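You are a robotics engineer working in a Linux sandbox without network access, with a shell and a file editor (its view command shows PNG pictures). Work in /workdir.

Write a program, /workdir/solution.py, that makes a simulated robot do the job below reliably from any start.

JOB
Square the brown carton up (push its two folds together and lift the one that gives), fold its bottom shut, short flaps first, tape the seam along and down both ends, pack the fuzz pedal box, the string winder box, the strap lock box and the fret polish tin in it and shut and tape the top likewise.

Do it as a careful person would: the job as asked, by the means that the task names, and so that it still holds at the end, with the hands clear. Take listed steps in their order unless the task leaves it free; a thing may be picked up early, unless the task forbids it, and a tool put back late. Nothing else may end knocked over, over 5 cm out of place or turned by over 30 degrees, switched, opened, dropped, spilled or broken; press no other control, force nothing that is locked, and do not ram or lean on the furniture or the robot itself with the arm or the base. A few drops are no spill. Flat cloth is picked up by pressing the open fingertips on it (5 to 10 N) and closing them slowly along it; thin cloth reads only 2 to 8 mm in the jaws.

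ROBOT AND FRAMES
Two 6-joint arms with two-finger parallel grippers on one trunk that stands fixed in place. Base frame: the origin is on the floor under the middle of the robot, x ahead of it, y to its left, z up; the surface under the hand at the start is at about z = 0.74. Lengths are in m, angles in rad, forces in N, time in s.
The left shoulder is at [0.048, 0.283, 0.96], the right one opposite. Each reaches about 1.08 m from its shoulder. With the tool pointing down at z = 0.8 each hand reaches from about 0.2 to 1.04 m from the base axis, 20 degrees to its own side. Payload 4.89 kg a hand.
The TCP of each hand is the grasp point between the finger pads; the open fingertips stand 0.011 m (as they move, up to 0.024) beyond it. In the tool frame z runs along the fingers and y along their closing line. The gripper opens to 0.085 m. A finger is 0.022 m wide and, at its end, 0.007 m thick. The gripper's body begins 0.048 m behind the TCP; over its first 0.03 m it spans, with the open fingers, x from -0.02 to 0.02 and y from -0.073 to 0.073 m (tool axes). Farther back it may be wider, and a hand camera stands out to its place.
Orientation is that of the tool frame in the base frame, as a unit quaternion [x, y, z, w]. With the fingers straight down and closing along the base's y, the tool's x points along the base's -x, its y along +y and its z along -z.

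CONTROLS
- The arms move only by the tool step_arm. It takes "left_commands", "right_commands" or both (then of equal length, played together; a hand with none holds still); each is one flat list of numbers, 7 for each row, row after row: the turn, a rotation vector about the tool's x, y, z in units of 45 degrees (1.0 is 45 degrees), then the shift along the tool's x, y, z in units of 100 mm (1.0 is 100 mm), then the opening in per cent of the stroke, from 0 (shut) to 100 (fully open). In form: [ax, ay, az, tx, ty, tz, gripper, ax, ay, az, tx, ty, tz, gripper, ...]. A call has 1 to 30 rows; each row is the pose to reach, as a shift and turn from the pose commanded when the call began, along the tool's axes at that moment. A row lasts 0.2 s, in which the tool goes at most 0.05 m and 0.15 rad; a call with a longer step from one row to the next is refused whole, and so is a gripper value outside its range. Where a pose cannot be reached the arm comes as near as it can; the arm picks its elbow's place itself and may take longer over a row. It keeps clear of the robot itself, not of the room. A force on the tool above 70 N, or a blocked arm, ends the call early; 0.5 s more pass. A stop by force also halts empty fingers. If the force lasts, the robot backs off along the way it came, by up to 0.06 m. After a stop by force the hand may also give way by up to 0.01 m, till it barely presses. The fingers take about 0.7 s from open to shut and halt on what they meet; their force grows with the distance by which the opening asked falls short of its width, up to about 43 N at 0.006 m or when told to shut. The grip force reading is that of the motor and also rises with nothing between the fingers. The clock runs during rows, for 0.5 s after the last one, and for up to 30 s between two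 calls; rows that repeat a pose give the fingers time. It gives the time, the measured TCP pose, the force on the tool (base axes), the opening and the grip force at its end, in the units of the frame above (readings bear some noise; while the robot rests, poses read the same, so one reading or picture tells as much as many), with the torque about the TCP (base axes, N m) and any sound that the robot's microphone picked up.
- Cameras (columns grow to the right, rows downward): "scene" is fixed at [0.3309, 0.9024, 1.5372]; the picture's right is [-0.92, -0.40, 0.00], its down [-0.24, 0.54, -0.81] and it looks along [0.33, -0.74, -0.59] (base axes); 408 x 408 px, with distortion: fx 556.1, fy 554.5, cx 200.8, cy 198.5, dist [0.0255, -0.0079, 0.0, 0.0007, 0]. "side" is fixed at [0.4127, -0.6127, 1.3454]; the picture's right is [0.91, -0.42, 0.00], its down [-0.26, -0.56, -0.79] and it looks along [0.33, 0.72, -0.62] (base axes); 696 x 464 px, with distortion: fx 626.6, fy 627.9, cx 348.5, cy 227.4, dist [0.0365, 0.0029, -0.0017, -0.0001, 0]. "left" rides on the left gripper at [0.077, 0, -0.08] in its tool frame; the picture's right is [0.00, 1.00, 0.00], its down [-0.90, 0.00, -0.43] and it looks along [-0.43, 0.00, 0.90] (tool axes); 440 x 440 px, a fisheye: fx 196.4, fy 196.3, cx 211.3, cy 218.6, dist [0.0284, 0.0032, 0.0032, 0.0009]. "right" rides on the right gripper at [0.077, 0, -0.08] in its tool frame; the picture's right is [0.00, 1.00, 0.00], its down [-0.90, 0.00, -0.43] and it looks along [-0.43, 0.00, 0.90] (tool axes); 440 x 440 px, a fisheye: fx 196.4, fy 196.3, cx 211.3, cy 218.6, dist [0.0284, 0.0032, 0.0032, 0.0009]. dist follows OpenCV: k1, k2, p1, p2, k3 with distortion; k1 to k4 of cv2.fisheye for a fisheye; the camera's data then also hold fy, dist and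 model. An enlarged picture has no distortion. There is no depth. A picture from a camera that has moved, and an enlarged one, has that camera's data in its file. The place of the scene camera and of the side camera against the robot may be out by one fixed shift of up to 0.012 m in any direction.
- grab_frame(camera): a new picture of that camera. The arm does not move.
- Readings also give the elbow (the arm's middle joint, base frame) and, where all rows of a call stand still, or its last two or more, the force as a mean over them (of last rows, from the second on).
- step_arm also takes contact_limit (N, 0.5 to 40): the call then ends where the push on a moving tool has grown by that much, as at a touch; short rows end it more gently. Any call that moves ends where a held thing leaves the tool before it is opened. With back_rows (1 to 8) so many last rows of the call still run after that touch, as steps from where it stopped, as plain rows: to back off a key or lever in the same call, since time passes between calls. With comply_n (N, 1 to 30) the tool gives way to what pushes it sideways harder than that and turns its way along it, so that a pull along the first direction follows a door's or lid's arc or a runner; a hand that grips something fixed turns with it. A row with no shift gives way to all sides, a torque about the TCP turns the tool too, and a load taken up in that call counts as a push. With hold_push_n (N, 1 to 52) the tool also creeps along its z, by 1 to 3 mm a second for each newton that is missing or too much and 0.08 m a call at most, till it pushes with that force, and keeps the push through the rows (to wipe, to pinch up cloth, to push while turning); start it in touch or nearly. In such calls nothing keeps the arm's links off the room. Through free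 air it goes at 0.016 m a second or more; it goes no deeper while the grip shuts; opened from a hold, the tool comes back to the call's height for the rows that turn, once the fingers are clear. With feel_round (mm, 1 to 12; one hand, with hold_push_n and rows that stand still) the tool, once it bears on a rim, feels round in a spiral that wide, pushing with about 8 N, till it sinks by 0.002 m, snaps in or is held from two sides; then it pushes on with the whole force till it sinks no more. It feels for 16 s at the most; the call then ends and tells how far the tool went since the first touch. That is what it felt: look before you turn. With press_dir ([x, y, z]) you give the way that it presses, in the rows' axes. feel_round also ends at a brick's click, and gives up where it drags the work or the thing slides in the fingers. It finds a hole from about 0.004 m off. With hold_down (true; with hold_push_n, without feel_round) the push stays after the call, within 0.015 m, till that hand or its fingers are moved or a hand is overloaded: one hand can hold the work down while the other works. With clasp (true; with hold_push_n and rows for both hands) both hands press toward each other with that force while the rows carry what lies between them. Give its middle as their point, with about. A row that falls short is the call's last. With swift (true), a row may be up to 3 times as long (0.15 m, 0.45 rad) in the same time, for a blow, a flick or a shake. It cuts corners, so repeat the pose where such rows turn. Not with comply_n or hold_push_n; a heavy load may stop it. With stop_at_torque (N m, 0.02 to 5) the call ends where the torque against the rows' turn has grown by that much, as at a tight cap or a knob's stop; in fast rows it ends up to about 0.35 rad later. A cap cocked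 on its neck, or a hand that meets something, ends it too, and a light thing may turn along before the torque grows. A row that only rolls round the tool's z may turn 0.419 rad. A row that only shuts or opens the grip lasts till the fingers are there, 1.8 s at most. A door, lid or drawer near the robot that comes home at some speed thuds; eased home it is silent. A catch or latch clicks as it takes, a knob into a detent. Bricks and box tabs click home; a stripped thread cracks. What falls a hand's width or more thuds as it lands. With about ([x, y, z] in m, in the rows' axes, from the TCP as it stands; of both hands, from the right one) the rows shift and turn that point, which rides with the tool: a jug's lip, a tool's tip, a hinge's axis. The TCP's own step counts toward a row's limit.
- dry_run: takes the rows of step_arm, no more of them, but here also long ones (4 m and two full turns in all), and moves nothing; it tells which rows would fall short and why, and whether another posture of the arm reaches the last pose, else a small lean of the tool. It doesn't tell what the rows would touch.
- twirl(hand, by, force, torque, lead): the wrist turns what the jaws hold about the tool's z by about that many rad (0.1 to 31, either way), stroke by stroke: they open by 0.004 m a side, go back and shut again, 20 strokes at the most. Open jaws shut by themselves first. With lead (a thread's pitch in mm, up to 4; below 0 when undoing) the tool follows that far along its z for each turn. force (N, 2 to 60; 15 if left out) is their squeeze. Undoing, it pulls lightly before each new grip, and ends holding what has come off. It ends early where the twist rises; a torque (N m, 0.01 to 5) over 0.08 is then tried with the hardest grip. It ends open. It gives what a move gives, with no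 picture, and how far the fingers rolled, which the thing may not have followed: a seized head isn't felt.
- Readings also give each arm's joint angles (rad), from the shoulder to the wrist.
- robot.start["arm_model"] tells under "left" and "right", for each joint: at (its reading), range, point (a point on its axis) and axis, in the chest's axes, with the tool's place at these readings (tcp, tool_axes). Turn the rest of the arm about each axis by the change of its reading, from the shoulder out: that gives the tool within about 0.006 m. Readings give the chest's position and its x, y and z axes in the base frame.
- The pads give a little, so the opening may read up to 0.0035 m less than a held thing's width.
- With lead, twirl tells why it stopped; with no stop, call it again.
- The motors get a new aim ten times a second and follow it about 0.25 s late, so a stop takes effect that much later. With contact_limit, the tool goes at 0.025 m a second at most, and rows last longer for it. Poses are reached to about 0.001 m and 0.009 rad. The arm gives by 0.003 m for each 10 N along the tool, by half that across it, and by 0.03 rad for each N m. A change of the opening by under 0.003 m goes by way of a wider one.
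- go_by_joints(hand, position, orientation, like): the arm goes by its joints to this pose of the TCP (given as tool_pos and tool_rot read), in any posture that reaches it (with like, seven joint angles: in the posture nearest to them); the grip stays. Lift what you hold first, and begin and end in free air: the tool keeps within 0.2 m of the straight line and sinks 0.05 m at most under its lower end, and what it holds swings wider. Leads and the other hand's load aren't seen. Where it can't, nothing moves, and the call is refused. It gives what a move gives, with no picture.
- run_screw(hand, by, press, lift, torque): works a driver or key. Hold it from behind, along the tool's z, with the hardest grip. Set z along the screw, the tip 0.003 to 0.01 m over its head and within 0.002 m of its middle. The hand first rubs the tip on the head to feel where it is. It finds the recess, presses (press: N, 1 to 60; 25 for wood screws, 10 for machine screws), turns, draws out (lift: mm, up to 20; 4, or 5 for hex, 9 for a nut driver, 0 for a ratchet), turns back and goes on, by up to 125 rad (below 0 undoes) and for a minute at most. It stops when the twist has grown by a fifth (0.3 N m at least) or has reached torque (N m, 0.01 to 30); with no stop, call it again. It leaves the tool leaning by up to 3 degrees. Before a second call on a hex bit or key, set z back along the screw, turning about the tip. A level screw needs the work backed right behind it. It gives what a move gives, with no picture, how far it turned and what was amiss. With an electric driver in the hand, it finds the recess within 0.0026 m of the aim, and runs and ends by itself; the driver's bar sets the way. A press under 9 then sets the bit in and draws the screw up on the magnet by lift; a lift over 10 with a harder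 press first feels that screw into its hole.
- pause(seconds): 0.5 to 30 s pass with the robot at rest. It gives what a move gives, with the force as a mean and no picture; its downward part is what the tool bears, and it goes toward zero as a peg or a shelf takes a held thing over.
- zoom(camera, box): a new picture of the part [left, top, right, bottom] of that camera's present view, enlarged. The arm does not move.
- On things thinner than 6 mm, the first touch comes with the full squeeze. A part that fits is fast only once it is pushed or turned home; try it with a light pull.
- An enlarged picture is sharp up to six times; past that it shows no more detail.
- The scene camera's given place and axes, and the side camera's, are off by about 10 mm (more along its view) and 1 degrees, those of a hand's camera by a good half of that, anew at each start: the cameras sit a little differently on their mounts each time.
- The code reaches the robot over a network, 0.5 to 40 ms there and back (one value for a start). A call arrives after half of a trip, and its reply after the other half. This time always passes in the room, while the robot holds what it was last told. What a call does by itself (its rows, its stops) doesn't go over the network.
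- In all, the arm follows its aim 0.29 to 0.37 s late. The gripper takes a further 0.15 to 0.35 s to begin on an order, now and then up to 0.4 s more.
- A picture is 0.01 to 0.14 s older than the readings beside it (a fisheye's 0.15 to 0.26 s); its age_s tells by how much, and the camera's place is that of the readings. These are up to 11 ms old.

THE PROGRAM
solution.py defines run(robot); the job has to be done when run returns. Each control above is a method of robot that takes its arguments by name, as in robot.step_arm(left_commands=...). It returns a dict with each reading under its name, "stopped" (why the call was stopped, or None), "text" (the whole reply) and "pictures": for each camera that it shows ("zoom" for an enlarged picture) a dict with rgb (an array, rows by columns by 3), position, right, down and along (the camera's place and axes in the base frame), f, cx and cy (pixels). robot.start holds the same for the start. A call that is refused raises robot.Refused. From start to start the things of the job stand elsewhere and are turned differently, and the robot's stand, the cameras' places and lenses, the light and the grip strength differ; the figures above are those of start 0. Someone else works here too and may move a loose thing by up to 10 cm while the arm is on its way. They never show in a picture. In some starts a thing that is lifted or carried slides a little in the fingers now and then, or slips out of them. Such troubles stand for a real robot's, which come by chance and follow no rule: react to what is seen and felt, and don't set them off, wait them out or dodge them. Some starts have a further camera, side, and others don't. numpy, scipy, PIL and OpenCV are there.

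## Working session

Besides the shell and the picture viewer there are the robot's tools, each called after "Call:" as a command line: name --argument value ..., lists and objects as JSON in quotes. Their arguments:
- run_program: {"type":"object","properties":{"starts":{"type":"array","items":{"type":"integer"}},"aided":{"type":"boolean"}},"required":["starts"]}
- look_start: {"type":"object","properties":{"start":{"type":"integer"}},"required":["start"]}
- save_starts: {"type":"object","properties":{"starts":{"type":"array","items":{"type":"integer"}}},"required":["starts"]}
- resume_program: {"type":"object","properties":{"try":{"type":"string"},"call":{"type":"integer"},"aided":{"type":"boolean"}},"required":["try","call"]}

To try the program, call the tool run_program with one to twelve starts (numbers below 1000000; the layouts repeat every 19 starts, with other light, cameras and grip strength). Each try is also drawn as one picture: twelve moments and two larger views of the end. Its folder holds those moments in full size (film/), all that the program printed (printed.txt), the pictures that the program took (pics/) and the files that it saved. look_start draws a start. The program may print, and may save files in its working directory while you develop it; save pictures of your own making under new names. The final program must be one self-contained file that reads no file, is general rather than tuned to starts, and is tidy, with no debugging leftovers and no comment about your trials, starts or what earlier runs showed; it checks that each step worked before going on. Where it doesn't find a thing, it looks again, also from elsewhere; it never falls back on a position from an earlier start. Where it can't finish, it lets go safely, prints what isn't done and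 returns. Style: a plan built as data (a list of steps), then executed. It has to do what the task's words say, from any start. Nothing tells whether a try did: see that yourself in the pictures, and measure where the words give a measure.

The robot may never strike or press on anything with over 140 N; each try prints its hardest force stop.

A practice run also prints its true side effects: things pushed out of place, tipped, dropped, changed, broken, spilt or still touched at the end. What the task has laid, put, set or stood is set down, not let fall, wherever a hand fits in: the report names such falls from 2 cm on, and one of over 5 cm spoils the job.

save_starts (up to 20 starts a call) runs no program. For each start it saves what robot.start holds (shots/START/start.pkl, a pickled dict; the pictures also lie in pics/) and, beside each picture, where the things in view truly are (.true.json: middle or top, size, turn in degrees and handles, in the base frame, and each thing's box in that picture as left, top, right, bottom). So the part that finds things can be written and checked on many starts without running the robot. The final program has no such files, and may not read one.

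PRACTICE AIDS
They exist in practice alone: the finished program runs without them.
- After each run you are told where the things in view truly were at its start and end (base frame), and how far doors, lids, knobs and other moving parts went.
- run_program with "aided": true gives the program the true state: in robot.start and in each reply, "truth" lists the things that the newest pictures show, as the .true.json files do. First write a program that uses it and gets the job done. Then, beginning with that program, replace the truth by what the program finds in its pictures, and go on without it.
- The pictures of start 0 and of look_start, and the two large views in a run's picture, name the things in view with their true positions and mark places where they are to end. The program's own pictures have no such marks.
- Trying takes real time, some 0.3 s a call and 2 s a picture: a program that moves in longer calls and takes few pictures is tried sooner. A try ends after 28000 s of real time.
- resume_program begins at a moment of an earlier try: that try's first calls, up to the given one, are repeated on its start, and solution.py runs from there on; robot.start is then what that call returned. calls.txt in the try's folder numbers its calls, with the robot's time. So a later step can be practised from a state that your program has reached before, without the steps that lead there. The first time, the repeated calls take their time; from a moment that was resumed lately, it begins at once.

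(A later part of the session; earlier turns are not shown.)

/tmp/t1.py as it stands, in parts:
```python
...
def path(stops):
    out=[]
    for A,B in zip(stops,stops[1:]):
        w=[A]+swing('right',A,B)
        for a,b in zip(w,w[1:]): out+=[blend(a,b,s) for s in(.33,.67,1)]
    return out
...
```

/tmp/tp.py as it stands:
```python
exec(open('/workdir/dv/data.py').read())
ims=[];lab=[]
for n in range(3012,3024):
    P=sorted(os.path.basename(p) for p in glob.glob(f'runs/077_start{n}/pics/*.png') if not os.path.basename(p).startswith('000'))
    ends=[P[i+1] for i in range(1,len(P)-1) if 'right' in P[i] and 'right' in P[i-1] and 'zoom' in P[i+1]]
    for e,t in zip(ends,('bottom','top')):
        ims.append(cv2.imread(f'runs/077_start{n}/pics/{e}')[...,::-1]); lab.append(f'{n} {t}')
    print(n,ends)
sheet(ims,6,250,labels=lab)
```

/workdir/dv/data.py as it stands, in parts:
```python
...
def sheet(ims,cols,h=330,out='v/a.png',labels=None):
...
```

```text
truly, at the start (base frame, m): brown carton middle [0.718, -0.23, 0.742], turned -88.0 degrees; fuzz pedal box middle [0.79, -0.061, 0.761], turned -15.0 degrees; brown carton inside top [0.674, -0.232, 0.813], turned -88.0 degrees; string winder box middle [0.826, 0.07, 0.755], turned 63.0 degrees; strap lock box middle [0.674, 0.029, 0.753], turned -131.0 degrees; fret polish tin middle [0.947, 0.005, 0.755], turned 91.0 degrees; bridge saddle middle [0.54, 0.155, 0.749], turned -90.0 degrees; bass knob middle [0.596, 0.155, 0.749], turned -90.0 degrees; bridge saddle middle [0.54, 0.21, 0.749], turned -90.0 degrees; brown carton back bottom flap middle [0.638, -0.373, 0.751], turned to 0.0 degrees (shut 90.0, open 0.0); bridge thumb nut middle [0.596, 0.21, 0.75], turned -90.0 degrees; brown carton right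 bottom flap middle [0.643, -0.403, 0.744], turned to -0.0 degrees (shut 90.0, open 0.0); bass knob middle [0.652, 0.21, 0.749], turned -90.0 degrees; bridge saddle middle [0.54, 0.265, 0.749], turned -90.0 degrees; bridge thumb nut middle [0.596, 0.265, 0.75], turned -90.0 degrees; brown carton front bottom flap middle [0.632, -0.233, 0.742], turned to 0.0 degrees (shut 90.0, open 0.0)
truly, at the end (base frame, m): brown carton middle [0.712, -0.327, 0.792], turned 157.0 degrees; fuzz pedal box middle [0.791, -0.236, 0.768], turned -23.0 degrees; brown carton inside top [0.739, -0.26, 0.748], turned 157.0 degrees; string winder box middle [0.765, -0.305, 0.762], turned -22.0 degrees; strap lock box middle [0.67, -0.281, 0.76], turned 155.0 degrees; fret polish tin middle [0.707, -0.219, 0.762], turned 148.0 degrees; brown carton front top flap middle [0.725, -0.294, 0.843], turned to 90.2 degrees (shut 90.0, open 0.0); brown carton back top flap middle [0.753, -0.227, 0.843], turned to 90.3 degrees (shut 90.0, open 0.0); brown carton right top flap middle [0.678, -0.235, 0.839], turned to 89.9 degrees (shut 90.0, open 0.0); brown carton left top flap middle [0.8, -0.286, 0.839], turned to 89.9 degrees (shut 90.0, open 0.0); brown carton back wall middle [0.767, -0.194, 0.792], turned to 90.1 degrees (shut 90.0, open 0.0); brown carton right wall middle [0.646, -0.221, 0.792], turned to 89.9 degrees (shut 90.0, open 0.0); brown carton left wall middle [0.833, -0.3, 0.792], turned to 89.9 degrees (shut 90.0, open 0.0); brown carton front bottom flap middle [0.725, -0.294, 0.742], turned to 90.0 degrees (shut 90.0, open 0.0); brown carton back bottom flap middle [0.753, -0.227, 0.742], turned to 90.0 degrees (shut 90.0, open 0.0); brown carton left bottom flap middle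 [0.8, -0.286, 0.745], turned to 89.7 degrees (shut 90.0, open 0.0)
truly, parts that move: brown carton back bottom flap turns from 90 (shut) to 0 (open) degrees: 0 at the start, -1.4 to 90.3 on the way, 90 at the end; brown carton right bottom flap turns from 90 (shut) to 0 (open) degrees: -0 at the start, -0 to 114.4 on the way, 89.7 at the end; brown carton front bottom flap turns from 90 (shut) to 0 (open) degrees: 0 at the start, 0 to 90.4 on the way, 90 at the end; brown carton back wall turns from 90 (shut) to 0 (open) degrees: 178 at the start, 45 to 178 on the way, 90.1 at the end; brown carton left wall turns from 90 (shut) to 0 (open) degrees: 2 at the start, 2 to 135 on the way, 89.9 at the end; brown carton right wall turns from 90 (shut) to 0 (open) degrees: 2 at the start, 2 to 135 on the way, 89.9 at the end; brown carton left top flap turns from 90 (shut) to 0 (open) degrees: 0 at the start, -0.4 to 116.1 on the way, 89.9 at the end; brown carton right top flap turns from 90 (shut) to 0 (open) degrees: -0 at the start, -0.2 to 117.3 on the way, 89.9 at the end
take the tape gun for the top: what the right hand held slipped out
The carton is packed, shut and taped.

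start 3034: the program ran to its end; ended at 1135 s after 376 calls; force stops 0; side effects: none; picture: runs/078_start3034/film.png
truly, at the start (base frame, m): brown carton middle [0.809, -0.157, 0.742], turned -81.0 degrees; fuzz pedal box middle [0.832, 0.07, 0.761], turned 17.0 degrees; brown carton inside top [0.765, -0.164, 0.813], turned -81.0 degrees; string winder box middle [0.984, 0.09, 0.755], turned 150.0 degrees; strap lock box middle [0.761, 0.194, 0.753], turned -20.0 degrees; fret polish tin middle [0.879, 0.17, 0.755], turned -38.0 degrees; bridge saddle middle [0.64, 0.255, 0.749], turned -90.0 degrees; bass knob middle [0.696, 0.255, 0.749], turned -90.0 degrees; bridge saddle middle [0.64, 0.31, 0.749], turned -90.0 degrees; bridge thumb nut middle [0.696, 0.31, 0.75], turned -90.0 degrees; bridge saddle middle [0.64, 0.365, 0.749], turned -90.0 degrees; bass knob middle [0.752, 0.31, 0.749], turned -90.0 degrees; bridge thumb nut middle [0.696, 0.365, 0.75], turned -90.0 degrees; bass knob middle [0.752, 0.365, 0.749], turned -90.0 degrees; bridge saddle middle [0.64, 0.42, 0.749], turned -90.0 degrees; bridge thumb nut middle [0.696, 0.42, 0.75], turned -90.0 degrees
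truly, at the end (base frame, m): brown carton middle [0.807, -0.315, 0.792], turned 170.0 degrees; fuzz pedal box middle [0.863, -0.208, 0.768], turned -10.0 degrees; brown carton inside top [0.819, -0.244, 0.748], turned 170.0 degrees; string winder box middle [0.855, -0.282, 0.762], turned 170.0 degrees; strap lock box middle [0.758, -0.281, 0.76], turned -10.0 degrees; fret polish tin middle [0.773, -0.211, 0.762], turned -19.0 degrees; brown carton front top flap middle [0.813, -0.279, 0.843], turned to 90.1 degrees (shut 90.0, open 0.0); brown carton back top flap middle [0.822, -0.208, 0.843], turned to 90.3 degrees (shut 90.0, open 0.0); brown carton right top flap middle [0.752, -0.232, 0.839], turned to 90.0 degrees (shut 90.0, open 0.0); brown carton left top flap middle [0.883, -0.255, 0.839], turned to 90.0 degrees (shut 90.0, open 0.0); brown carton back wall middle [0.828, -0.172, 0.792], turned to 91.2 degrees (shut 90.0, open 0.0); brown carton right wall middle [0.717, -0.226, 0.792], turned to 88.8 degrees (shut 90.0, open 0.0); brown carton left wall middle [0.918, -0.261, 0.792], turned to 88.8 degrees (shut 90.0, open 0.0); brown carton front bottom flap middle [0.813, -0.279, 0.742], turned to 90.0 degrees (shut 90.0, open 0.0); brown carton back bottom flap middle [0.822, -0.208, 0.742], turned to 90.0 degrees (shut 90.0, open 0.0); red tape gun middle [0.934, -0.517, 0.769], turned 12.0 degrees
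truly, parts that move: brown carton back bottom flap turns from 90 (shut) to 0 (open) degrees: 0 at the start, -1.4 to 90.4 on the way, 90 at the end; brown carton right bottom flap turns from 90 (shut) to 0 (open) degrees: -0 at the start, -0.1 to 113.2 on the way, 89.7 at the end; brown carton back wall turns from 90 (shut) to 0 (open) degrees: 178 at the start, 45.3 to 178 on the way, 91.2 at the end; brown carton front bottom flap turns from 90 (shut) to 0 (open) degrees: 0 at the start, 0 to 90.3 on the way, 90 at the end; brown carton left bottom flap turns from 90 (shut) to 0 (open) degrees: 0 at the start, -0.2 to 115.8 on the way, 89.7 at the end; brown carton left wall turns from 90 (shut) to 0 (open) degrees: 2 at the start, 2 to 134.7 on the way, 88.8 at the end; brown carton left top flap turns from 90 (shut) to 0 (open) degrees: 0 at the start, -0.2 to 115.9 on the way, 90 at the end; brown carton right wall turns from 90 (shut) to 0 (open) degrees: 2 at the start, 2 to 134.7 on the way, 88.8 at the end
The carton is packed, shut and taped.

start 3035: the program ran to its end; ended at 1181 s after 390 calls; force stops 0; side effects: none; picture: runs/078_start3035/film.png
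truly, at the start (base frame, m): brown carton middle [0.848, -0.121, 0.742], turned -103.0 degrees; fuzz pedal box middle [0.797, 0.113, 0.761], turned 174.0 degrees; brown carton inside top [0.804, -0.111, 0.813], turned -103.0 degrees; string winder box middle [1.003, 0.124, 0.755], turned -149.0 degrees; strap lock box middle [0.796, 0.23, 0.753], turned -90.0 degrees; fret polish tin middle [0.888, 0.208, 0.755], turned -77.0 degrees; brown carton back bottom flap middle [0.732, -0.238, 0.751], turned to 0.0 degrees (shut 90.0, open 0.0); brown carton right bottom flap middle [0.729, -0.268, 0.744], turned to -0.0 degrees (shut 90.0, open 0.0); brown carton back wall middle [0.816, -0.258, 0.751], turned to 178.0 degrees (shut 90.0, open 0.0); brown carton right wall middle [0.809, -0.287, 0.744], turned to 2.0 degrees (shut 90.0, open 0.0); brown carton front bottom flap middle [0.764, -0.102, 0.742], turned to 0.0 degrees (shut 90.0, open 0.0); brown carton left bottom flap middle [0.774, -0.073, 0.748], turned to 0.0 degrees (shut 90.0, open 0.0); bridge saddle middle [0.64, 0.305, 0.749], turned -90.0 degrees; bridge saddle middle [0.64, 0.36, 0.749], turned -90.0 degrees; brown carton right top flap middle [0.89, -0.305, 0.744], turned to -0.0 degrees (shut 90.0, open 0.0); brown carton back top flap middle [0.9, -0.277, 0.751], turned to 0.0 degrees (shut 90.0, open 0.0)
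truly, at the end (base frame, m): brown carton middle [0.816, -0.231, 0.792], turned 168.0 degrees; fuzz pedal box middle [0.874, -0.127, 0.768], turned 168.0 degrees; brown carton inside top [0.831, -0.161, 0.748], turned 168.0 degrees; string winder box middle [0.861, -0.202, 0.762], turned 164.0 degrees; strap lock box middle [0.765, -0.195, 0.76], turned 168.0 degrees; fret polish tin middle [0.792, -0.128, 0.762], turned -109.0 degrees; brown carton front top flap middle [0.823, -0.196, 0.843], turned to 90.1 degrees (shut 90.0, open 0.0); brown carton back top flap middle [0.835, -0.125, 0.843], turned to 90.3 degrees (shut 90.0, open 0.0); brown carton right top flap middle [0.765, -0.146, 0.839], turned to 90.0 degrees (shut 90.0, open 0.0); brown carton left top flap middle [0.894, -0.175, 0.839], turned to 90.0 degrees (shut 90.0, open 0.0); brown carton back wall middle [0.843, -0.09, 0.792], turned to 91.3 degrees (shut 90.0, open 0.0); brown carton right wall middle [0.729, -0.139, 0.792], turned to 88.7 degrees (shut 90.0, open 0.0); brown carton left wall middle [0.929, -0.181, 0.792], turned to 88.7 degrees (shut 90.0, open 0.0); brown carton front bottom flap middle [0.823, -0.196, 0.742], turned to 90.0 degrees (shut 90.0, open 0.0); brown carton back bottom flap middle [0.835, -0.125, 0.742], turned to 90.0 degrees (shut 90.0, open 0.0); brown carton right bottom flap middle [0.765, -0.146, 0.745], turned to 89.7 degrees (shut 90.0, open 0.0)
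truly, parts that move: brown carton back bottom flap turns from 90 (shut) to 0 (open) degrees: 0 at the start, -1.5 to 90.3 on the way, 90 at the end; brown carton right bottom flap turns from 90 (shut) to 0 (open) degrees: -0 at the start, -0 to 112.7 on the way, 89.7 at the end; brown carton back wall turns from 90 (shut) to 0 (open) degrees: 178 at the start, 45.4 to 178 on the way, 91.3 at the end; brown carton right wall turns from 90 (shut) to 0 (open) degrees: 2 at the start, 2 to 134.6 on the way, 88.7 at the end; brown carton front bottom flap turns from 90 (shut) to 0 (open) degrees: 0 at the start, 0 to 90.3 on the way, 90 at the end; brown carton left bottom flap turns from 90 (shut) to 0 (open) degrees: 0 at the start, 0 to 115.7 on the way, 89.7 at the end; brown carton right top flap turns from 90 (shut) to 0 (open) degrees: -0 at the start, -0 to 117.7 on the way, 90 at the end; brown carton back top flap turns from 90 (shut) to 0 (open) degrees: 0 at the start, -1.4 to 90.4 on the way, 90.3 at the end
pack the fuzz pedal box: a gentle move was cut short: stopped in row 13 (left hand): the force on the tool changed by as much as was asked; the commanded pose now lies on the row's line, as far along as the tool got
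The carton is packed, shut and taped.
```

```bash
cd /workdir && cmp solution.py final_v8.py && echo same && sed -i 's/range(3012,3024)/range(3024,3036)/; s/077_/078_/g' /tmp/tp.py && python3 /tmp/tp.py >/dev/null && cp v/a.png v/tape.png && cat > /tmp/far.py <<'EOF'
exec(open('/workdir/dv/data.py').read())
ims=[];lab=[]
for n in range(3024,3036):
    P=sorted(os.path.basename(p) for p in glob.glob(f'runs/078_start{n}/pics/*.png') if not os.path.basename(p).startswith('000'))
    i=[i for i in range(1,len(P)-1) if 'right' in P[i] and 'right' in P[i-1] and 'zoom' in P[i+1]][0]
    Z=[p for p in P[i+1:i+12] if 'zoom' in p]; N=[int(p[:3]) for p in Z]
    pairs=[k for k in range(len(Z)-1) if N[k+1]-N[k]==1]
    ims.append(cv2.imread(f'runs/078_start{n}/pics/{Z[pairs[1]]}')[...,::-1]); lab.append(f'{n} turned over')
    ims.append(cv2.imread(sorted(glob.glob(f'runs/078_start{n}/film/*.png'))[-1])[...,::-1]); lab.append(f'{n} end')
sheet([cv2.resize(i,(250,250),interpolation=cv2.INTER_AREA) for i in ims],6,250,labels=lab,out='v/far.png')
EOF
python3 /tmp/far.py
```

```text
same
```

View /workdir/v/tape.png

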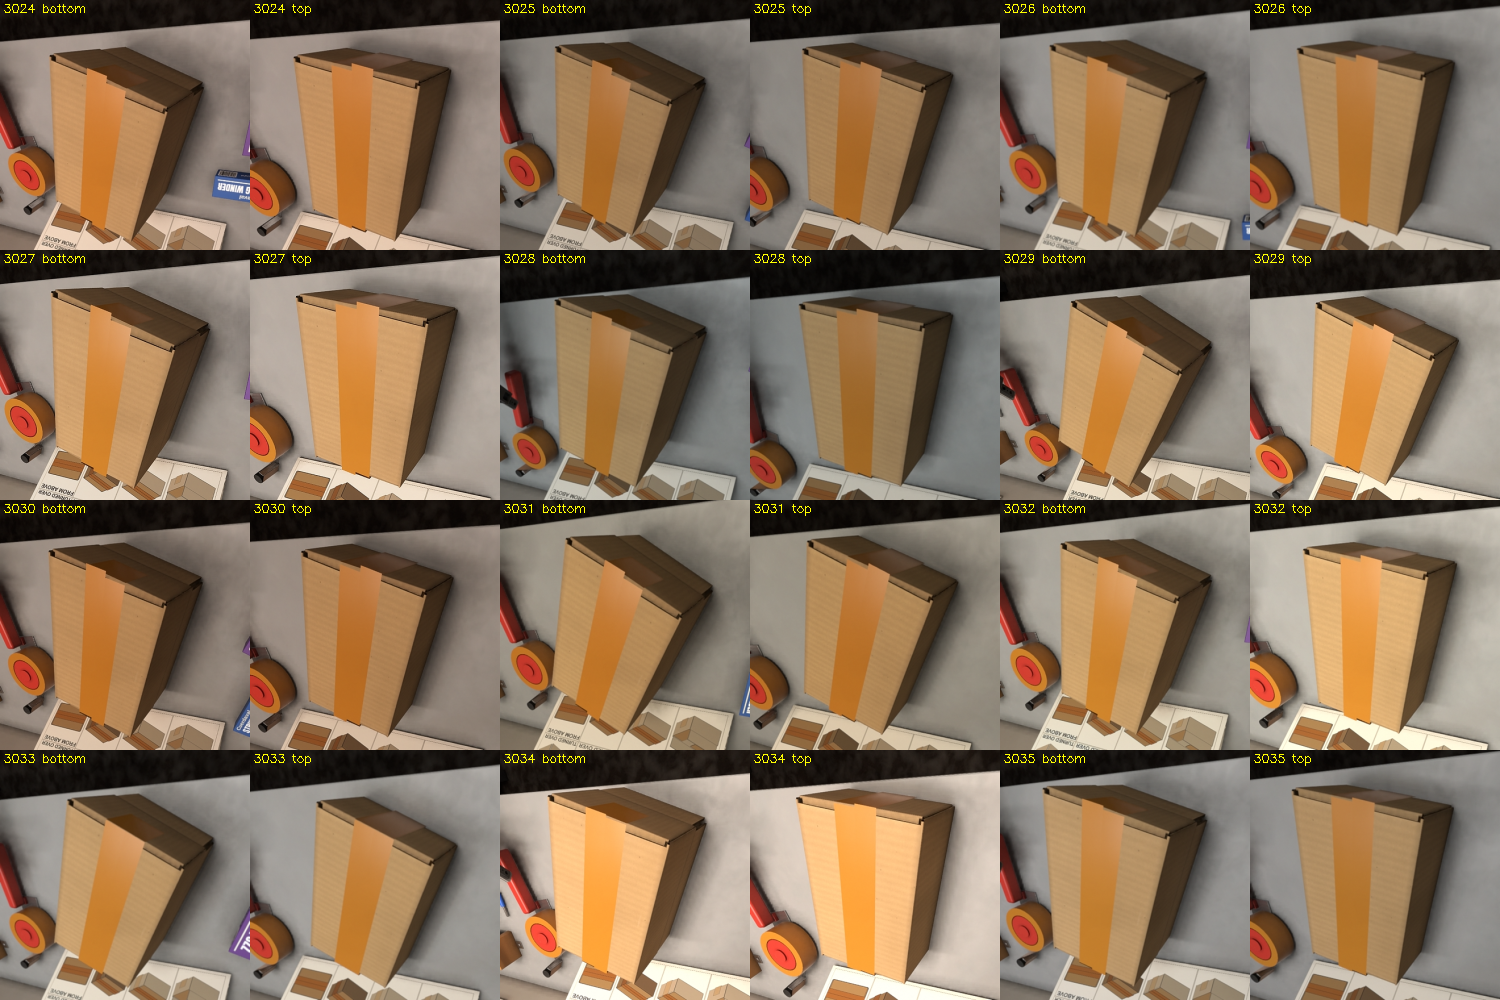

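View /workdir/v/far.png

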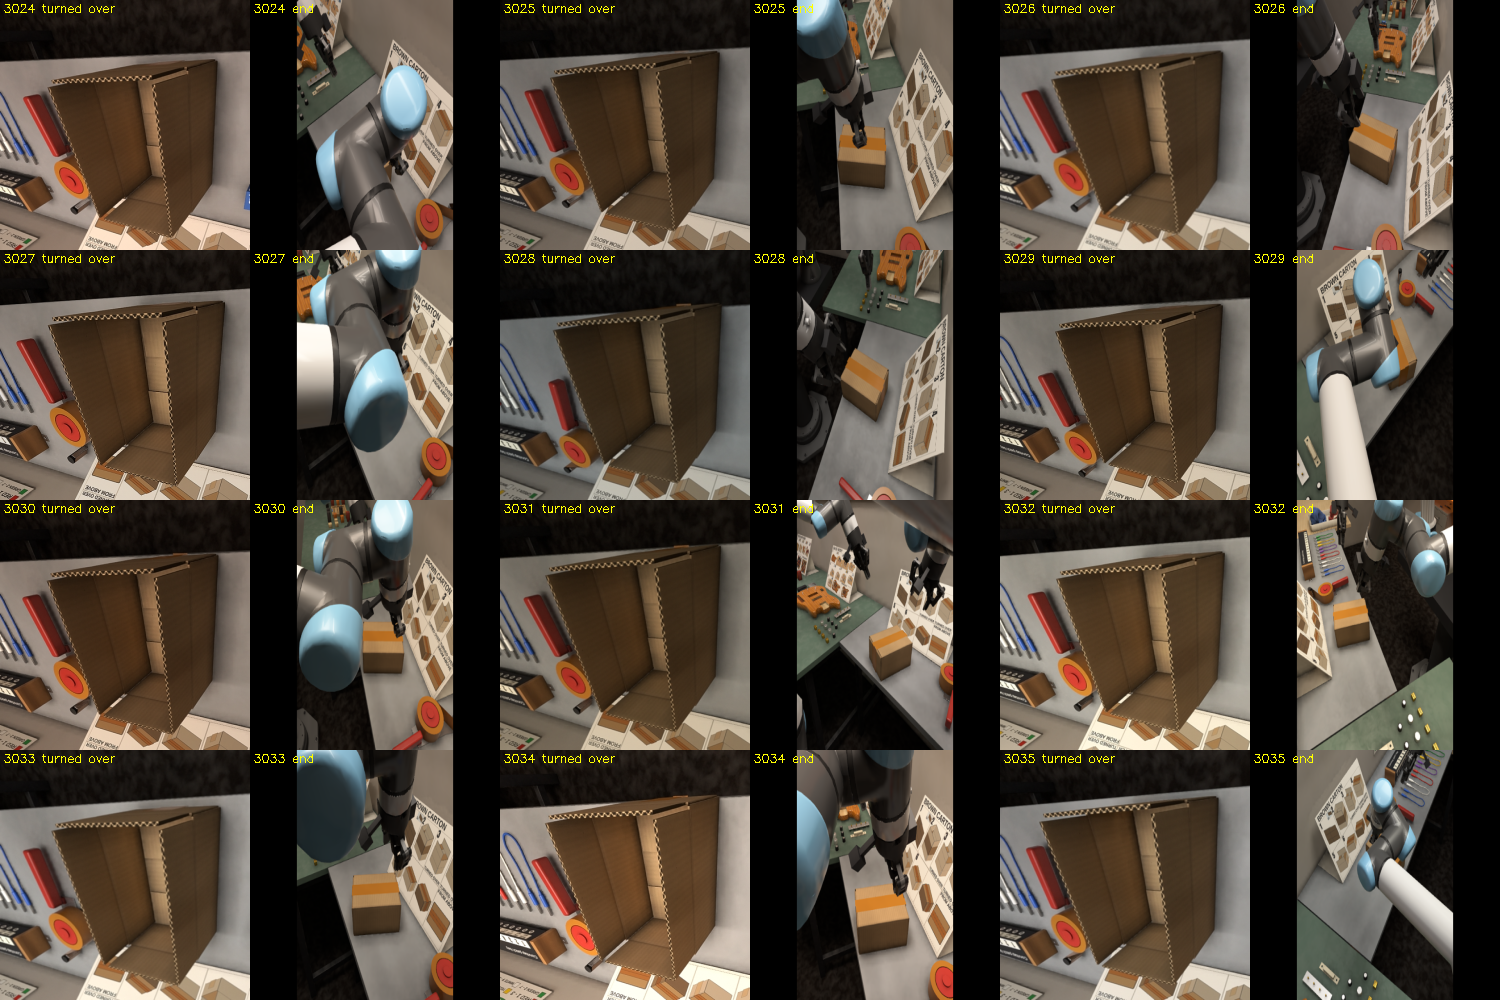

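```bash
cd /workdir && cmp solution.py runs/078_start3035/solution.py && echo "identical to the tested file"; grep -n -i "debug\|truth\|open(\|pickle\|trial\|layout\|imwrite" solution.py; grep -n "^import\|^from" solution.py; cat runs/078_*/printed.txt | cut -c1-90 | sort | uniq -c
```

```text
identical to the tested file
2:import re
3:from collections import namedtuple
4:from itertools import product
6:import cv2
7:import numpy as np
8:from scipy.optimize import least_squares
9:from scipy.spatial.transform import Rotation
     12 The carton is packed, shut and taped.
      1 pack the fret polish tin: what the left hand held slipped out
      1 pack the fuzz pedal box: a gentle move was cut short: stopped in row 13 (left hand): the f
      2 pack the fuzz pedal box: what the left hand held slipped out
      1 pack the string winder box: what the left hand held slipped out
      1 take the tape gun for the top: what the right hand held slipped out
```

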